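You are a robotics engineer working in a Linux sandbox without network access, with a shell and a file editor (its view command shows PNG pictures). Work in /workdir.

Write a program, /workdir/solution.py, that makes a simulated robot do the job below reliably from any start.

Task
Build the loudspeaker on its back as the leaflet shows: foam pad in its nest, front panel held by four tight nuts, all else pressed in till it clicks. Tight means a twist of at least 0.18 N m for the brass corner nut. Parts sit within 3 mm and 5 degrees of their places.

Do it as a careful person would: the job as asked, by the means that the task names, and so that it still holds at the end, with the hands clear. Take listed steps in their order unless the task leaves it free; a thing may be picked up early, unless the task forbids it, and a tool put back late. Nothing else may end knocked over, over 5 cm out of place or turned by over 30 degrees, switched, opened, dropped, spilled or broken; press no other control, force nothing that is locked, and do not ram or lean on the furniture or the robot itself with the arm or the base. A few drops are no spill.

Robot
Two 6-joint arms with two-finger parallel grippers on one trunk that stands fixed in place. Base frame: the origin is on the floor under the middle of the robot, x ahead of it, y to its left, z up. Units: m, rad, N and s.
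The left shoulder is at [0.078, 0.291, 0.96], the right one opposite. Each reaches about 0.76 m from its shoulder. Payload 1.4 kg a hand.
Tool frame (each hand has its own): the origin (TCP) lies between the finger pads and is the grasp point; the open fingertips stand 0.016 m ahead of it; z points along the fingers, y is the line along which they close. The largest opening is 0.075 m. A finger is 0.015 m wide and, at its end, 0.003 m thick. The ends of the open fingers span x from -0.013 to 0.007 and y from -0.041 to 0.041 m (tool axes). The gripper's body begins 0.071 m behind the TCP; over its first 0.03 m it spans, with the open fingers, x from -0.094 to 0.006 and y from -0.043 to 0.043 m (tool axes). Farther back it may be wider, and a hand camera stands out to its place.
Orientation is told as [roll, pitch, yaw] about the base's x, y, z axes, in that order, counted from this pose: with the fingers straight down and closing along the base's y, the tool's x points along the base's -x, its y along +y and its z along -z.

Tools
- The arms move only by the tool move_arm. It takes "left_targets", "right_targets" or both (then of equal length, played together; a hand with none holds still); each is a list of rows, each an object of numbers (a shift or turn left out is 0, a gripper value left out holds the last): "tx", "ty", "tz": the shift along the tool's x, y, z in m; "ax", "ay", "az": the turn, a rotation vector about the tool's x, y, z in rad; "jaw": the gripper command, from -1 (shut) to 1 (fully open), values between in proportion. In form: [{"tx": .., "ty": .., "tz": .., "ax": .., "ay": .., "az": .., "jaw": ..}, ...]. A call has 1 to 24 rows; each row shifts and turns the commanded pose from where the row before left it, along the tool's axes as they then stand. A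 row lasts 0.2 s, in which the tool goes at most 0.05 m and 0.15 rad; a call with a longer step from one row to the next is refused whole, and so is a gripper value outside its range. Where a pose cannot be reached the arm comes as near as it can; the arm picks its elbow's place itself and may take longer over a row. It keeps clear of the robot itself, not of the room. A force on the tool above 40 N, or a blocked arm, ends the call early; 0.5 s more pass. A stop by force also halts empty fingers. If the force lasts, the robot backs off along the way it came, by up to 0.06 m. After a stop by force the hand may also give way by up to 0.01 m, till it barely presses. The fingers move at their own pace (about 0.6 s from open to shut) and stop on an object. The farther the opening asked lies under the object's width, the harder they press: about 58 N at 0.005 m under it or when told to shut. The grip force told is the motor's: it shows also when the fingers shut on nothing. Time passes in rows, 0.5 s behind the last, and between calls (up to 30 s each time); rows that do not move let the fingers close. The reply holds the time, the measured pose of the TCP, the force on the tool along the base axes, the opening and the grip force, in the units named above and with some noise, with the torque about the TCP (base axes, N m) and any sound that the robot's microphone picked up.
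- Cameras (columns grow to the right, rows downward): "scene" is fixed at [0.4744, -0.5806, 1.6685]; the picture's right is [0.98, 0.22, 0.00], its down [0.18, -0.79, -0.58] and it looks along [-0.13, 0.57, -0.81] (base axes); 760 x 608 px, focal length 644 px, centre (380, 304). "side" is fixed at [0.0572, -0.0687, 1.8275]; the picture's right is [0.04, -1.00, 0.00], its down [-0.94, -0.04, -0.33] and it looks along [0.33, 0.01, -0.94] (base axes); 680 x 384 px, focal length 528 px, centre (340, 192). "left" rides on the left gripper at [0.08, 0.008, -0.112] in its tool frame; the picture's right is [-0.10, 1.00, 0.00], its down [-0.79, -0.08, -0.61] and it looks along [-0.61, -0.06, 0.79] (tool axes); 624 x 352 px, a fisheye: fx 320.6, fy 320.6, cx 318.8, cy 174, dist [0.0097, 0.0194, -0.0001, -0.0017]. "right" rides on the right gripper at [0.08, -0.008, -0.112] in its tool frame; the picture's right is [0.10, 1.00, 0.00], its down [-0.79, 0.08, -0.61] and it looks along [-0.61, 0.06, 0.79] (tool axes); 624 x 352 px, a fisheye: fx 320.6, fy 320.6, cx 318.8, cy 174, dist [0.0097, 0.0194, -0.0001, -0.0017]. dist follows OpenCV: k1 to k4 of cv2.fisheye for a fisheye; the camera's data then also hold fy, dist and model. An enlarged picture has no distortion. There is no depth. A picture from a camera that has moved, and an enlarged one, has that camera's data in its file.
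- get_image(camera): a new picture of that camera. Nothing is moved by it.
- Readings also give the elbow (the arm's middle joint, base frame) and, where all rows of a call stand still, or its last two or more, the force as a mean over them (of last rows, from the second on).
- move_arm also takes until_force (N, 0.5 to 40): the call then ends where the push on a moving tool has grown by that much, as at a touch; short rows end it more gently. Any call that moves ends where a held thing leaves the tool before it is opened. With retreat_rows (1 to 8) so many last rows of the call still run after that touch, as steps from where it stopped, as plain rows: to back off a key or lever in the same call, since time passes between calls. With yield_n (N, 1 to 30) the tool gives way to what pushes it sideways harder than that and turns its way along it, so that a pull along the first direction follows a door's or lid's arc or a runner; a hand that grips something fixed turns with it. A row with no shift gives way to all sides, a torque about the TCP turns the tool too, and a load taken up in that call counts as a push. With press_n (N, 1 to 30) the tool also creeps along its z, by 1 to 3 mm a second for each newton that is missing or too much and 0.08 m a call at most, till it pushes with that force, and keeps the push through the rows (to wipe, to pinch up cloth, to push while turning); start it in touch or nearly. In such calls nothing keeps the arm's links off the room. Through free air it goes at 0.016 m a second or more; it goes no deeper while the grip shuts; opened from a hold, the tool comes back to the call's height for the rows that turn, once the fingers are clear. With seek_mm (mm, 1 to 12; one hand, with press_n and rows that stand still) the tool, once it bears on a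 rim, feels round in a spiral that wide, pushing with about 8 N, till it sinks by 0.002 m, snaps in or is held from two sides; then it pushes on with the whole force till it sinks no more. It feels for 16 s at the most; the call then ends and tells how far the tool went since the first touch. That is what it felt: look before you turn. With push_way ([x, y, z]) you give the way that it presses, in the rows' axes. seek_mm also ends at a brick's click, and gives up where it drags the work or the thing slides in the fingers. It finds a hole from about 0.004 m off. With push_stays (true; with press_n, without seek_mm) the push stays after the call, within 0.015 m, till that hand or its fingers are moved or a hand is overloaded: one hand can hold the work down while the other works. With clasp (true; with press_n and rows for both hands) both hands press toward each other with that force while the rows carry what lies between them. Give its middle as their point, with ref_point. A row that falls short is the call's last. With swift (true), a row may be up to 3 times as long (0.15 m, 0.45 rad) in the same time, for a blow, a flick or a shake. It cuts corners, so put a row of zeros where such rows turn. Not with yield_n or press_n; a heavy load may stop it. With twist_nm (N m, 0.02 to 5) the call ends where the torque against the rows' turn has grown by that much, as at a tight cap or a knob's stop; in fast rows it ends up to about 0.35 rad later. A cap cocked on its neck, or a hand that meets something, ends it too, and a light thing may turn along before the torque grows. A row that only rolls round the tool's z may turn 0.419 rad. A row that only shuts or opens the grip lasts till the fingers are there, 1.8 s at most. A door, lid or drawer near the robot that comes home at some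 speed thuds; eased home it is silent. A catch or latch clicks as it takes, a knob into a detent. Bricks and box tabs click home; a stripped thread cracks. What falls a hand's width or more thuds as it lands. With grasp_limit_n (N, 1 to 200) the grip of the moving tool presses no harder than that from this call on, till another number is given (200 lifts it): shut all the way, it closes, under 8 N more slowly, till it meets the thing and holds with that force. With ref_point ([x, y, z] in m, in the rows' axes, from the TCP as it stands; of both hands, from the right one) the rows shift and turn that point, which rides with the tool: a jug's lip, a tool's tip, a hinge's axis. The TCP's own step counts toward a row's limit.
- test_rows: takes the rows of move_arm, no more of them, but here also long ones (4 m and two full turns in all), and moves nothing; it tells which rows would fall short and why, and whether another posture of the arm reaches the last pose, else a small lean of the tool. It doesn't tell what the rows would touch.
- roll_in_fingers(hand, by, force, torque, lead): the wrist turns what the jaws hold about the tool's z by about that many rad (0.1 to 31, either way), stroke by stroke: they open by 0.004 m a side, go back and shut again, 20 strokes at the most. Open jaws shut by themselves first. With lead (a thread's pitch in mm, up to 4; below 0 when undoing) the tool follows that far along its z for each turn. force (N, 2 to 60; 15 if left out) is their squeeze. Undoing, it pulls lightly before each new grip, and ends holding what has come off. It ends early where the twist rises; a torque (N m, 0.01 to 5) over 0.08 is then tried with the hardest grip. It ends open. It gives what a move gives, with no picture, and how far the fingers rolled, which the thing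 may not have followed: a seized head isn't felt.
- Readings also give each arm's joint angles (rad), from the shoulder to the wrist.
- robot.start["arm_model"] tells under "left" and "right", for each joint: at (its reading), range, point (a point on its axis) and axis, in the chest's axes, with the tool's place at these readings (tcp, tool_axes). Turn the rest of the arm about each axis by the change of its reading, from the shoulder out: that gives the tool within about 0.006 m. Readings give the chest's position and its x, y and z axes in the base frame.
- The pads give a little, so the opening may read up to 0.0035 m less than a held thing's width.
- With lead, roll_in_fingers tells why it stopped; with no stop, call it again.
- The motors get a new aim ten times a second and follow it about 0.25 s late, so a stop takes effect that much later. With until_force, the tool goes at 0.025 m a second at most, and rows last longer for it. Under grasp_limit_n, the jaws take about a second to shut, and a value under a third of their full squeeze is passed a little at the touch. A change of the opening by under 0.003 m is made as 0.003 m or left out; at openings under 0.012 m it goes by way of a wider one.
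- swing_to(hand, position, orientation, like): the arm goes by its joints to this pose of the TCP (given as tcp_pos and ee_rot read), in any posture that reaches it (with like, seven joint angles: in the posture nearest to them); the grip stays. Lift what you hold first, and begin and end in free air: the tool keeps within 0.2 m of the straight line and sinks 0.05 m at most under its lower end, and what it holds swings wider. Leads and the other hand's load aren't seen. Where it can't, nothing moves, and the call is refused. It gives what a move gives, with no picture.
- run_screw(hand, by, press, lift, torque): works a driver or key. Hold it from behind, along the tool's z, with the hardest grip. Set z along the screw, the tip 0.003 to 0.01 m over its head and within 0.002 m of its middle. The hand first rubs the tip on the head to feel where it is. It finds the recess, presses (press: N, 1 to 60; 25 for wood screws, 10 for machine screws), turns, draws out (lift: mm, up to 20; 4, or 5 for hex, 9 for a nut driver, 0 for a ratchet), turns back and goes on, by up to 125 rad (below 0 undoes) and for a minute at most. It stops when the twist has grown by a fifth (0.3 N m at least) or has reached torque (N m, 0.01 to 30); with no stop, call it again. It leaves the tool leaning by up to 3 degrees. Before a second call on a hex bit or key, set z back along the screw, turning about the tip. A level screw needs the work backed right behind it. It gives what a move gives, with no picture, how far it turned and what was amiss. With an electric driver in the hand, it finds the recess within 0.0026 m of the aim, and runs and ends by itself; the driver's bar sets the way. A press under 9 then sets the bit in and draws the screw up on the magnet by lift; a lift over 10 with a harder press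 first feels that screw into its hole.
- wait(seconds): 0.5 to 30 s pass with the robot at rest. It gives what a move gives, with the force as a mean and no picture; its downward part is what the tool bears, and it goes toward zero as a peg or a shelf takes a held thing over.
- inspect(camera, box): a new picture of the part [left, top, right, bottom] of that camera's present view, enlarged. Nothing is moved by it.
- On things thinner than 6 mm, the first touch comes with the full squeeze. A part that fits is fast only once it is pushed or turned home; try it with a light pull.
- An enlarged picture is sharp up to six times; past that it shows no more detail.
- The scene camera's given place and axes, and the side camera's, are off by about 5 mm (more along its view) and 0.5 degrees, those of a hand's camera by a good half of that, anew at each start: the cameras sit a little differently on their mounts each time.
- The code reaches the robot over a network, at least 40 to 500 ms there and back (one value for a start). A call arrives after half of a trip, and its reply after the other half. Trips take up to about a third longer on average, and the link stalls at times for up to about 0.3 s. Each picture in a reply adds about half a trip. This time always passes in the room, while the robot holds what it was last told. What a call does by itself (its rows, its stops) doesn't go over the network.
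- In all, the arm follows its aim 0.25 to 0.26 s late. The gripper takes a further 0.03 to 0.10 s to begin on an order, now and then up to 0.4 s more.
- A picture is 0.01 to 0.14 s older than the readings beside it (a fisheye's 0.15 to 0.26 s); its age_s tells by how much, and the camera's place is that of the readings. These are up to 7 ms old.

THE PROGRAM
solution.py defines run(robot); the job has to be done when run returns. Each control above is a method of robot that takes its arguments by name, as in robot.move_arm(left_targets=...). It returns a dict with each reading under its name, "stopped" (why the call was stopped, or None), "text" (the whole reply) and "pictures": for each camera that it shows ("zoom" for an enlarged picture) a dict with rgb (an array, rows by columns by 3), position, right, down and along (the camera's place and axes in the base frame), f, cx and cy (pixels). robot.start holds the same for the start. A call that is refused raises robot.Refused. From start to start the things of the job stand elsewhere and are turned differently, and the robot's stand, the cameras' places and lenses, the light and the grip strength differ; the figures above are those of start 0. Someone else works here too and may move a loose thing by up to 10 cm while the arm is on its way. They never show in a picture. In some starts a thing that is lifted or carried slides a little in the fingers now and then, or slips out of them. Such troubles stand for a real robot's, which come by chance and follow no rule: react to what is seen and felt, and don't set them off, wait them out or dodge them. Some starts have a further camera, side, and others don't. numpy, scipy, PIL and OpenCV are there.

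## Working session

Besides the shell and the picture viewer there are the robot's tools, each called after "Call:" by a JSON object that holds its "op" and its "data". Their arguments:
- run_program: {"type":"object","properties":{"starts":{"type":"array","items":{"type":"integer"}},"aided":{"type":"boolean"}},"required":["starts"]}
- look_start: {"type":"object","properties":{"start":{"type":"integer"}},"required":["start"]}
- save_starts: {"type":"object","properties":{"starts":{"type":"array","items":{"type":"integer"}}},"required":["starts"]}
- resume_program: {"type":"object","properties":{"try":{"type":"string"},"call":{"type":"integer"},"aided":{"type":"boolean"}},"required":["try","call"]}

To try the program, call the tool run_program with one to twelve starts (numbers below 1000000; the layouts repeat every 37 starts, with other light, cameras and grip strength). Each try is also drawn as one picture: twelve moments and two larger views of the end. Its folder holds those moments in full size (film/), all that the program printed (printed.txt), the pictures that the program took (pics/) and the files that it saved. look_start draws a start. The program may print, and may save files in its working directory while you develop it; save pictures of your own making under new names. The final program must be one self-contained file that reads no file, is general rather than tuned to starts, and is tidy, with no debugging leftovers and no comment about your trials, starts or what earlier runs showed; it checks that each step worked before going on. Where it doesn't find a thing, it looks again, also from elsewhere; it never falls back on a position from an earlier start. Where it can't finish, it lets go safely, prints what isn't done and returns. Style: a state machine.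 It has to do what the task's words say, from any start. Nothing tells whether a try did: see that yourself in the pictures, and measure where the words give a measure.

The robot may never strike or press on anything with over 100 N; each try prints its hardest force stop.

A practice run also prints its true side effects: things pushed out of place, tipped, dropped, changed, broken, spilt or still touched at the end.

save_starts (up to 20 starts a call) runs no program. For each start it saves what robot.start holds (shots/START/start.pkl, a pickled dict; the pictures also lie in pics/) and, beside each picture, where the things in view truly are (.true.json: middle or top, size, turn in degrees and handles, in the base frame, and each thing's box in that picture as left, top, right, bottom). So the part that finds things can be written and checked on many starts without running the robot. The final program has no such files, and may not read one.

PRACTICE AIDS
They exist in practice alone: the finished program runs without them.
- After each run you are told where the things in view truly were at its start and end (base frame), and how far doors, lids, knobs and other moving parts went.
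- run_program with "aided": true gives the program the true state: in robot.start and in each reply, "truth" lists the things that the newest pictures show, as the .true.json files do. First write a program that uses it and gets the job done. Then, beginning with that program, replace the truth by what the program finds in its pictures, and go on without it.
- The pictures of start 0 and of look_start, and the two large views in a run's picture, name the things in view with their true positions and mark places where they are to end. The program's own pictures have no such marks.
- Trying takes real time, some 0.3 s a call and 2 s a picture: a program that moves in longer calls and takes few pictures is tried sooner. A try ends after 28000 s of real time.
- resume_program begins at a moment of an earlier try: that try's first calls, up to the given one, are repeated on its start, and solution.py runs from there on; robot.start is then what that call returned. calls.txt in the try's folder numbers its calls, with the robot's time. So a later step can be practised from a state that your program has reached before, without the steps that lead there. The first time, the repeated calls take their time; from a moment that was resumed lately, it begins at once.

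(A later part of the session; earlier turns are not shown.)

```bash
cd /workdir && ls && wc -l src/*.py dev/*.py && cut -c1-260 runs/014_start2/printed.txt | head -120
```

```text
dev
pics
runs
shots
solution.py
src
start0
tools_sum.py
view
   108 src/10_math.py
   266 src/20_vision.py
   122 src/30_models.py
   311 src/40_arm.py
   147 src/50_scene.py
   134 src/60_plan.py
    33 dev/ba.py
    26 dev/ba2.py
    81 dev/base.py
    39 dev/cal1.py
   129 dev/exp.py
    39 dev/geo1.py
    37 dev/geo2.py
    53 dev/geo3.py
    32 dev/geo4.py
    32 dev/geo5.py
    23 dev/geo6.py
    21 dev/lib.py
    15 dev/mont.py
    21 dev/reach.py
     8 dev/stiff.py
    13 dev/t1.py
    17 dev/t2.py
   193 dev/vis.py
    19 dev/vis0.py
  1919 total
fingers True [ 2.11 -1.11 -0.11]
fingers True [-0.16 -0.44 -2.36]
SAVED s0.pkl 52.2
== crossover 0
  locate crossover 0.61 383 [ 2.62  1.97 -0.23  7.71 -1.69  6.9 ]
 plan left 2.1 True 73/0/0 -140/0/0 [-1.53 14.71 33.  ] 0.1s
  locate crossover 0.72 312 [-1.04  1.49  0.29  2.54  4.32  4.11]
  pick 74/1/0 [ 0.92  0.39  0.51 -4.07 -5.37 -1.99] [0.92 0.39 0.51]
  width 0.028 52.3 []
  in hand 0.72 254 [ 0.16  0.15  0.26  8.32  0.27 -5.12]
  lifted [ 0.38 -0.65 -1.03 -2.08  1.75 -0.35] [-0.2 -1.  -1.5] 0.028
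  in hand 0.79 254 [ 0.59 -0.21  0.54 -1.2   2.98 -0.98]
  cabinet 0.69 216 [ 0.19 -1.03  0.08] [-0.05 -3.28  1.58]
  in hand 0.75 233 [ 0.17 -0.17 -0.39 -2.04  1.   -0.05]
  cabinet 0.70 199 [-0.11  0.17  0.27] [-0.26 -0.22 -0.36]
  hover -140/1/1 False [ 0.24 -0.5  10.15] [-19.53   2.11   4.55]
  entered [ 0.41 -1.07  6.97] [-1.6  0.9  0. ] []
  down [-0.79  0.11 -0.14] [-1.2  0.5  0.5] []
  push crossover 3 [-0.54  1.09 -1.08] [ 2.6 -1.   6.5] []
  push crossover 6 [-1.36  1.78 -2.33] [-0.7 -0.4  8. ] []
  push crossover 10 [-1.72  2.36 -3.6 ] [ 0.5 -0.4 12.3] []
  push crossover 15 [-2.31  1.88 -6.08] [ 0.2 -1.4 18. ] ['heard: snap']
  push crossover 20 [-4.21  2.38 -8.94] [-2.5  0.5 23.3] []
  push crossover 26 [ -6.53   3.73 -15.42] [ 2.  -2.1 26.6] []
  push crossover 31 [ -7.02   3.06 -17.41] [ 1.6 -3.1 32.4] []
  locate crossover 0.69 240 [-1.11 -1.1  -0.17  0.56  2.02 -2.11]
  result [-0.47 -0.04 -1.46] 0.2167059048305826
SAVED s1.pkl 114.8
== capacitor 0
  locate capacitor 0.77 71 [    1.15     3.23     0.38     2.66     7.13 -3130.68]
 plan left 4.5 False 70/35/0 105/-55/0 [10.98  0.   31.24] 1.6s
  locate capacitor 0.77 66 [ 0.9  -0.07  0.09  4.6  -1.73 -7.49]
  pick 70/35/0 [ 1.97 -1.48 -0.   -1.37 -2.51 -1.93] [-0.22 -0.53 -1.34]
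  width 0.0143 52.4 []
  in hand 0.80 16 [-1.24 -0.17  0.37 -1.79 -0.48 -3.12]
  lifted [ 0.9   0.63  1.69 -0.53  4.79 -3.37] [-0.2  1.1 -2. ] 0.0143
  in hand 0.94 15 [-0.05 -0.21  0.03  0.19 -2.36 -0.15]
  locate capacitor 0.71 58 [ -0.16   0.33  -3.82   3.18 -10.06   0.7 ]
 plan left 1.9 True 60/25/-1 -75/25/0 [-3.44  0.   31.02] 0.4s
  locate capacitor 0.40 73 [-3.09 -1.25  0.19  4.54  6.06  0.53]
  pick 60/25/-1 [-0.11 -0.54 -0.3   4.12  0.4  -3.99] [-0.11 -0.54 -0.3 ]
  width 0.015 52.0 []
  in hand 0.34 39 [-0.73 -0.53 -0.06  2.63 -0.24  0.05]
  lifted [ 1.09  0.09 -0.27  4.45 -0.41  0.45] [-0.2 -0.9 -0.4] 0.015
  in hand 0.27 39 [ 0.37 -0.33 -0.22  3.2   7.35 -1.19]
  cabinet 0.49 197 [-0.25 -0.9  -0.11] [-3.3   3.26  0.26]
  in hand 0.10 18 [-0.2   0.15 -0.13 -1.43  3.29  0.54]
  cabinet 0.55 122 [ 0.45  1.05 -0.02] [ 0.44  0.74 -1.61]
  hover -75/25/-0 False [ 0.05 -0.43 10.71] [    8.58     6.32 -2357.23]
  entered [-0.71 -1.49  7.31] [-1.3 -0.3  0.5] []
  down [-0.12 -0.41  4.3 ] [ 3.6 -1.3  2.1] []
  push capacitor 3 [-0.5  -0.61  3.32] [ 0.5 -0.3  4.7] []
  push capacitor 6 [-1.11 -0.6   2.33] [ 1.6 -1.4 10.2] []
  push capacitor 10 [-1.62 -0.17  1.18] [ 1.1 -1.3 12.6] []
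  push capacitor 15 [-3.58  0.24 -0.95] [ 2.  -1.9 19. ] []
  push capacitor 20 [-5.57  1.29 -3.76] [ 1.8 -2.3 23.8] []
  push capacitor 26 [ -7.5    2.22 -10.14] [ 2.1 -1.8 27.7] []
  push capacitor 31 [ -8.29   2.25 -12.49] [ 2.4 -2.6 33.6] []
  locate capacitor 0.81 62 [-0.26  1.29 -2.99  1.83  1.69 -0.03]
  result [0.06 1.25 0.59] 0.10891704767885407
SAVED s2.pkl 213.0
== foam 0
  locate foam 0.63 195 [  1.89   1.17  -2.48 -32.96  -6.37  -9.38]
 plan left 2.7 True 22/10/-2 -0/10/-0 [-14.72   0.    26.67] 0.1s
  locate foam 0.57 197 [ 0.35  1.99  1.34 11.11 17.22 -0.6 ]
  pick 22/9/-1 [-1.17  1.7  -1.17 -0.49  7.49  4.06] [-1.06 -0.74 -2.25]
  width 0.0381 8.4 []
  in hand 0.26 151 [ -1.28   0.53   0.03  -6.62 -13.26  15.23]
  lifted [ 1.07  2.2   1.16  2.27 -3.7   2.  ] [ 0.2 -0.1 -1.4] 0.035
Traceback (most recent call last):
  File "solution.py", line 9, in run
    e.do('foam',limit=12); e.save('s3.pkl')
    ~~~~^^^^^^^^^^^^^^^^^
  File "/workdir/dev/exp.py", line 126, in do
    H=s.pick(t,m,limit); H=s.put(t,m,H,seat if final else None,short=short,**kw)
                           ~~~~~^^^^^^^^^^^^^^^^^^^^^^^^^^^^^^^^^^^^^^^^^^^^^^^^
  File "/workdir/dev/exp.py", line 99, in put
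    s.travel(a,shift(0,0,up)@hand(s.S.cabinet.T@rel),t,H)
    ~~~~~~~~^^^^^^^^^^^^^^^^^^^^^^^^^^^^^^^^^^^^^^^^^^^^^
  File "/workdir/dev/exp.py", line 34, in travel
    s.travel2(a,T,held,H,opening)
    ~~~~~~~~~^^^^^^^^^^^^^^^^^^^^
  File "/workdir/dev/exp.py", line 38, in travel2
    a.follow(route(a,s.S.relief(held),a.joints(T),pts),opening=opening)
    ~~~~~~~~^^^^^^^^^^^^^^^^^^^^^^^^^^^^^^^^^^^^^^^^^^^^^^^^^^^^^^^^^^^
  File "/workdir/src/40_arm.py", line 244, in follow
    self.play(aims, rest, pace, **options)
    ~~~~~~~~~^^^^^^^^^^^^^^^^^^^^^^^^^^^^^
  File "/workdir/src/40_arm.py", line 225, in play
    raise Stopped(reply["stopped"] or "the arm cannot get there")
lib.Stopped: the arm cannot get there
```

```bash
cd /workdir && cat src/10_math.py src/20_vision.py
```

```text
"""Builds the loudspeaker of the leaflet with two arms and their hand cameras."""
from collections import namedtuple

import cv2
import numpy as np
from scipy.ndimage import gaussian_filter1d, maximum_filter, maximum_filter1d
from scipy.spatial.transform import Rotation

MM = 1e-3
DEG = np.pi / 180
X, Y, Z = np.eye(3)
FINGERS_DOWN = np.diag([-1.0, 1.0, -1.0])
RNG = np.random.default_rng(0)


class Trouble(Exception):
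    """A step did not work as it should; the state machine decides what follows."""


class Stopped(Trouble):
    """The robot ended a move early."""


# ---------------------------------------------------------------- poses

def turn(vector):
    """Rotation matrices of one or many rotation vectors."""
    vector = np.asarray(vector, float)
    if vector.ndim == 1:
        return cv2.Rodrigues(vector)[0]
    return Rotation.from_rotvec(vector).as_matrix()


def rotvec(R):
    return Rotation.from_matrix(R).as_rotvec()


def pose(R=None, p=(0, 0, 0)):
    R = np.eye(3) if R is None else np.asarray(R)
    p = np.asarray(p, float)
    T = np.zeros(np.broadcast_shapes(R.shape[:-2], p.shape[:-1]) + (4, 4))
    T[..., :3, :3], T[..., :3, 3], T[..., 3, 3] = R, p, 1
    return T


def shift(*p):
    return pose(None, p[0] if len(p) == 1 else p)


def spin(angle):
    return pose(turn(np.multiply.outer(angle, Z)))


def inv(T):
    R = np.swapaxes(T[..., :3, :3], -1, -2)
    return pose(R, -(R @ T[..., :3, 3:])[..., 0])


def moved(T, points):
    return np.asarray(points) @ T[:3, :3].T + T[:3, 3]


def unit(v):
    v = np.asarray(v, float)
    return v / np.maximum(np.linalg.norm(v, axis=-1, keepdims=True), 1e-12)


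def wrap(angle):
    return (angle + np.pi) % (2 * np.pi) - np.pi


def around(count):
    """So many level unit vectors, evenly spread."""
    angles = np.arange(count) * 2 * np.pi / count
    return np.c_[np.cos(angles), np.sin(angles), np.zeros(count)]


def yaw_of(T):
    return np.arctan2(T[1, 0], T[0, 0])


def tilt_of(T):
    return np.arccos(np.clip(T[2, 2], -1, 1))


def swing(a, b):
    """The shortest rotation that takes direction a to direction b."""
    axis = np.cross(a, b)
    return turn(unit(axis) * np.arctan2(np.linalg.norm(axis), np.dot(a, b)))


def blend(A, B, parts):
    """Poses from A to B: straight in place, evenly turned."""
    parts = np.asarray(parts, float)[:, None]
    w = rotvec(A[:3, :3].T @ B[:3, :3])
    return pose(A[:3, :3] @ turn(parts * w), A[:3, 3] + parts * (B[:3, 3] - A[:3, 3]))


def gap(A, B):
    """Shift and rotation vector, in the outer frame, that take pose A to pose B."""
    return np.r_[B[:3, 3] - A[:3, 3], rotvec(B[:3, :3] @ A[:3, :3].T)]


def leaning(heading, lean, bank=0.0):
    """Tool axes with the fingers leaning by `lean` from straight down towards `heading`."""
    heading, lean, bank = np.broadcast_arrays(heading, lean, bank)
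    return (turn(np.multiply.outer(heading, Z)) @ turn(np.multiply.outer(-lean, Y))
            @ turn(np.multiply.outer(bank, X)) @ FINGERS_DOWN)


# ---------------------------------------------------------------- shapes and pictures

class Shape:
    """A thing as solids (which hide and collide), outlines (which are fitted) and coloured spots. Sizes go in as mm."""

    def __init__(self):
        self.solids, self.lines, self.circles, self.barrels, self.spots = [], [], [], [], []

    def line(self, a, b):
        self.lines.append((np.array(a) * MM, np.array(b) * MM))
        return self

    def rect(self, low, high, z):
        corners = [(low[0], low[1], z), (high[0], low[1], z), (high[0], high[1], z), (low[0], high[1], z)]
        for i in range(4):
            self.line(corners[i - 1], corners[i])
        return self

    def circle(self, x, y, z, r):
        self.circles.append((np.array([x, y, z]) * MM, r * MM))
        return self

    def box(self, low, high, edges="", holes=()):
        """edges: t(op), s(ides), b(ottom)."""
        low, high = np.minimum(low, high), np.maximum(low, high)
        self.solids.append(("box", low * MM, high * MM, np.reshape(holes, (-1, 3)) * MM))
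        for key, z in (("t", high[2]), ("b", low[2])):
            if key in edges:
                self.rect(low, high, z)
        if "s" in edges:
            for x in (low[0], high[0]):
                for y in (low[1], high[1]):
                    self.line((x, y, low[2]), (x, y, high[2]))
        return self

    def cylinder(self, x, y, r, z0, z1, edges="", bore=0.0):
        """edges: as for a box, and T, B for the two ends of the bore."""
        holes = np.reshape([(x, y, bore)] if bore else [], (-1, 3))
        self.solids.append(("cylinder", np.array([x, y, z0]) * MM, np.array([r, r, z1]) * MM, holes * MM))
        for key, z, radius in (("t", z1, r), ("b", z0, r), ("T", z1, bore), ("B", z0, bore)):
            if key in edges:
                self.circle(x, y, z, radius)
        if "s" in edges:
            self.barrels.append((np.array([x, y]) * MM, r * MM, z0 * MM, z1 * MM))
        return self

    def paint(self, colour, points):
        self.spots += [(np.array(p) * MM, colour) for p in points]
        return self

    def paint_ring(self, colour, x, y, z, r, count=10):
        return self.paint(colour, (x, y, z) + r * around(count))

    def hulls(self):
        """The corners of each solid, with its holes."""
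        for kind, a, b, holes in self.solids:
            if kind == "box":
                yield np.array([(x, y, z) for z in (a[2], b[2]) for x in (a[0], b[0]) for y in (a[1], b[1])]), holes
            else:
                yield np.vstack([np.r_[a[:2], z] + b[0] * around(20) for z in (a[2], b[2])]), holes

    def corners(self):
        return np.vstack([corners for corners, _ in self.hulls()])

    def outline(self, eye, pitch):
        """Points and tangents along all outlines as seen from the eye, `pitch` rad apart."""
        lines = list(self.lines)
        for centre, r, z0, z1 in self.barrels:
            d = eye[:2] - centre
            if np.linalg.norm(d) > r:
                for a in np.arctan2(d[1], d[0]) + np.array([1, -1]) * np.arccos(r / np.linalg.norm(d)):
                    p = centre + r * np.array([np.cos(a), np.sin(a)])
                    lines.append((np.r_[p, z0], np.r_[p, z1]))
        points, tangents = [np.zeros((0, 3))], [np.zeros((0, 3))]
        for a, b in lines:
            n = int(np.clip(np.linalg.norm(b - a) / (pitch * max(np.linalg.norm((a + b) / 2 - eye), 0.08)), 1, 40))
            points.append(a + np.outer((np.arange(n) + 0.5) / n, b - a))
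            tangents.append(np.tile(unit(b - a), (n, 1)))
        for centre, r in self.circles:
            ring = around(int(np.clip(2 * np.pi * r / (pitch * np.linalg.norm(centre - eye)), 12, 80)))
            points.append(centre + r * ring)
            tangents.append(np.cross(Z, ring))
        return np.vstack(points), np.vstack(tangents)

    def hides(self, eye, points, grow):
        d = points - eye
        d = np.where(np.abs(d) < 1e-9, 1e-9, d)
        hidden = np.zeros(len(points), bool)
        for kind, a, b, holes in self.solids:
            t0, t1 = (a - grow - eye) / d, (b + grow - eye) / d
            near, far = np.minimum(t0, t1), np.maximum(t0, t1)
            if kind == "box":
                near, far = near.max(1), far.min(1)
            else:
                o, flat = eye[:2] - a[:2], (d[:, :2] ** 2).sum(1)
                mid = -d[:, :2] @ o
                half = np.sqrt(np.maximum(mid * mid - flat * (o @ o - (b[0] + grow) ** 2), 0))
                near, far = np.maximum(near[:, 2], (mid - half) / flat), np.minimum(far[:, 2], (mid + half) / flat)
            near, far = np.maximum(near, 0), np.minimum(far, 1)
            hit = near < far
            for x, y, r in holes:
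                hit &= np.maximum(*[np.linalg.norm(eye[:2] + t[:, None] * d[:, :2] - (x, y), axis=1)
                                    for t in (near, far)]) > r - grow
            hidden |= hit
        return hidden


class View:
    """A pinhole picture with its camera's pose; `free` marks the pixels that the hands do not cover."""

    def __init__(self, picture):
        self.rgb = np.asarray(picture["rgb"])
        self.f, self.centre = picture["f"], np.array([picture["cx"], picture["cy"]]) - 0.5
        u, _, vt = np.linalg.svd(np.array([picture["right"], picture["down"], picture["along"]]).T)
        self.T = pose(u @ vt, picture["position"])
        self.free = np.ones(self.rgb.shape[:2], np.uint8)
        self.blurred = {}

    @property
    def eye(self):
        return self.T[:3, 3]

    def project(self, points):
        c = (np.asarray(points) - self.eye) @ self.T[:3, :3]
        return c[..., :2] / np.maximum(c[..., 2:], 1e-4) * self.f + self.centre

    def ray(self, pixels):
        d = (np.asarray(pixels) - self.centre) / self.f
        return np.concatenate([d, np.ones_like(d[..., :1])], -1) @ self.T[:3, :3].T

    def shows(self, points, rim=4):
        pixels = self.project(points)
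        inside = (pixels > rim).all(-1) & (pixels < np.array(self.free.shape[::-1]) - rim - 1).all(-1)
        inside &= (points - self.eye) @ self.T[:3, 2] > 0.02
        inside[inside] = self.free[tuple(pixels[inside].round().astype(int).T[::-1])] > 0
        return inside

    def cover(self, hulls):
        for hull in hulls:
            if ((hull - self.eye) @ self.T[:3, 2] > 0.005).all():
                corners = np.clip(self.project(hull), -9000, 9000).round().astype(np.int32)
                cv2.fillConvexPoly(self.free, cv2.convexHull(corners), 0)

    def level(self, k):
        if k not in self.blurred:
            self.blurred[k] = cv2.GaussianBlur(self.rgb.astype(np.float32), (0, 0), 0.8 * k)
        return self.blurred[k]


def sampled(image, pixels, mode=cv2.INTER_LINEAR):
    return cv2.remap(image, pixels.astype(np.float32), None, mode, borderMode=cv2.BORDER_REPLICATE)


def unhidden(view, points, parts, blockers):
    """Which of the points the view shows, given the parts they lie on and other things round about."""
    seen = view.shows(points)
    for things, grow in ((parts, -0.25 * MM), (blockers, 1.5 * MM)):
        for shape, T in things:
            if seen.any():
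                back = inv(T)
                seen[seen] = ~shape.hides(moved(back, view.eye), moved(back, points[seen]), grow)
    return seen


def outline_in(view, parts, blockers, pivot, spacing=7):
    """Visible outline points: their pixels, tangents and normals, and how a twist about the pivot shifts them."""
    points, tangents = [], []
    for shape, T in parts:
        p, t = shape.outline(moved(inv(T), view.eye), spacing / min(view.f, 700))
        points.append(moved(T, p))
        tangents.append(t @ T[:3, :3].T)
    points, tangents = np.vstack(points), np.vstack(tangents)
    seen = unhidden(view, points, parts, blockers)
    points, tangents = points[seen], tangents[seen]
    pixels, c = view.project(points), (points - view.eye) @ view.T[:3, :3]
    along = unit(view.project(points + 1e-4 * tangents) - pixels)
    across = along[:, ::-1] * [-1, 1]
    slope = (np.c_[across, -(across * c[:, :2]).sum(1) / c[:, 2]] * view.f / c[:, 2:]) @ view.T[:3, :3].T
    return pixels, along, across, np.c_[slope, np.cross(points - pivot, slope)], points


def edges_across(view, pixels, along, across, k, reach):
    """Strength (0 to 1) and place of the picture's edges across each outline point, in steps of k pixels."""
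    line = pixels[:, None] + (np.arange(-reach - 1, reach + 2) * k)[None, :, None] * across[:, None]
    taps = [sampled(view.level(k), line + a * k * along[:, None]) for a in (-2, 0, 2)]
    colour = sum(taps) / 3
    step = np.linalg.norm(colour[:, 2:] - colour[:, :-2], axis=2)
    drift = np.linalg.norm(taps[2] - taps[0], axis=2)[:, 1:-1] / 2
    light = gaussian_filter1d(np.linalg.norm(colour, axis=2), 3, axis=1)[:, 1:-1]
    contrast = np.maximum(step - drift, 0) / (light + 60)
    left, mid, right = step[:, :-2], step[:, 1:-1], step[:, 2:]
    peak = np.pad((mid >= left) & (mid > right), ((0, 0), (1, 1)))
    between = np.pad(np.clip((left - right) / np.minimum(2 * (left - 2 * mid + right), -1e-6), -0.5, 0.5), ((0, 0), (1, 1)))
    peak &= (contrast > 0.02) & (sampled(view.free, line[:, 1:-1], cv2.INTER_NEAREST) > 0)
    return peak * contrast ** 2 / (contrast ** 2 + 0.07 ** 2), between + np.arange(-reach, reach + 1)


EDGE_TRUST = 0.15


def settle(J, strength, place, x, spent, widths):
    """Least squares on the linearised outline, each point drawn to the edges near it; x counts in spreads."""
    for width in widths:
        miss = place - (J @ x)[:, None]
        pull = strength * np.exp(-0.5 * (miss / width) ** 2)
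        total = pull.sum(1)
        weight = total / (total + 0.15) * EDGE_TRUST / width ** 2
        mean = (pull * miss).sum(1) / np.maximum(total, 1e-9)
        x = x + np.linalg.solve(J.T @ (J * weight[:, None]) + np.eye(len(x)), J.T @ (weight * mean) - x - spent)
    hits = (strength * np.exp(-0.5 * ((place - (J @ x)[:, None]) / 1.2) ** 2)).max(1)
    return x, hits, weight


def promising(J, strength, reach):
    """A few different twists that lay much of the outline on edges, by random search."""
    soft = gaussian_filter1d(maximum_filter1d(strength, 3, axis=1), 1.2, axis=1)
    soft[:, [0, -1]] = 0
    tries = RNG.normal(size=(2000, J.shape[1])) * RNG.uniform(0.4, 1.3, (2000, 1))
    for scatter in (0.25, 0.1, 0):
        worth = soft[np.arange(len(J)), np.clip((tries @ J.T + reach + 0.5).astype(int), 0, 2 * reach)].sum(1)
        tries = tries[np.argsort(0.5 * (tries ** 2).sum(1) - EDGE_TRUST * worth)[:40]]
        if scatter:
            tries = np.vstack([tries] + [tries + RNG.normal(size=tries.shape) * scatter for _ in range(25)])
    starts = [np.zeros(J.shape[1])]
    for x in tries:
        if len(starts) < 7 and all(np.abs(J @ (x - other)).mean() > 1.5 for other in starts):
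            starts.append(x)
    return starts


def spreads(shifts=(), turns=()):
    """The twists that a fit may use, one column for each, as large as is usual."""
    return np.array([np.r_[s, 0, 0, 0] for s in shifts] + [np.r_[0, 0, 0, w] for w in turns], float).T


Fit = namedtuple("Fit", "move score count information")


def fit(views, parts, pivot, twists, blockers=(), search=True):
    """Moves the parts together about the pivot, till their outlines lie on the edges in the pictures."""
    move, spent, spans = np.eye(4), np.zeros(twists.shape[1]), None
    for turn_no in range(6):
        now, centre = [(shape, move @ T) for shape, T in parts], moved(move, pivot)
        outlines = [outline_in(view, now, blockers, centre) for view in views]
        if sum(len(o[0]) for o in outlines) < 10:
            return Fit(np.eye(4), 0.0, 0, np.zeros((6, 6)))
        if spans is None:
            spans = [2.5 * np.percentile(np.linalg.norm(o[3] @ twists, axis=1), 75) if search and len(o[0]) else 6
                     for o in outlines]
        steps = [int(np.clip(np.ceil(span / 24), 1, 6)) for span in spans]
        reach = int(np.clip(max(span / k for span, k in zip(spans, steps)) * 1.3 + 3, 7, 40))
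        found = [edges_across(view, *o[:3], k, reach) + (o[3] / k,) for view, o, k in zip(views, outlines, steps) if len(o[0])]
        strength, place, slopes = (np.vstack(column) for column in zip(*found))
        J = slopes @ twists
        starts = promising(J, strength, reach) if search and turn_no == 0 else [0 * spent]
        widths = (3, 2.5, 2, 1.5, 1.2, 1, 1) if turn_no < 2 else (1.5, 1.2, 1, 1, 0.8, 0.8)
        x, hits, weight = max((settle(J, strength, place, x, spent, widths) for x in starts),
                              key=lambda s: 2 * EDGE_TRUST * s[1].sum() - 0.5 * ((s[0] + spent) ** 2).sum())
        spent, twist = spent + x, twists @ x
        move = pose(turn(twist[3:]), centre + twist[:3]) @ shift(-centre) @ move
        if turn_no and max(steps) == 1 and np.abs(J @ x).max() < 0.5:
            break
        spans = [min(span / 2.5, 8 * k) for span, k in zip(spans, steps)]
    return Fit(move, float(hits.mean()), len(hits), slopes.T @ (slopes * weight[:, None]))
```

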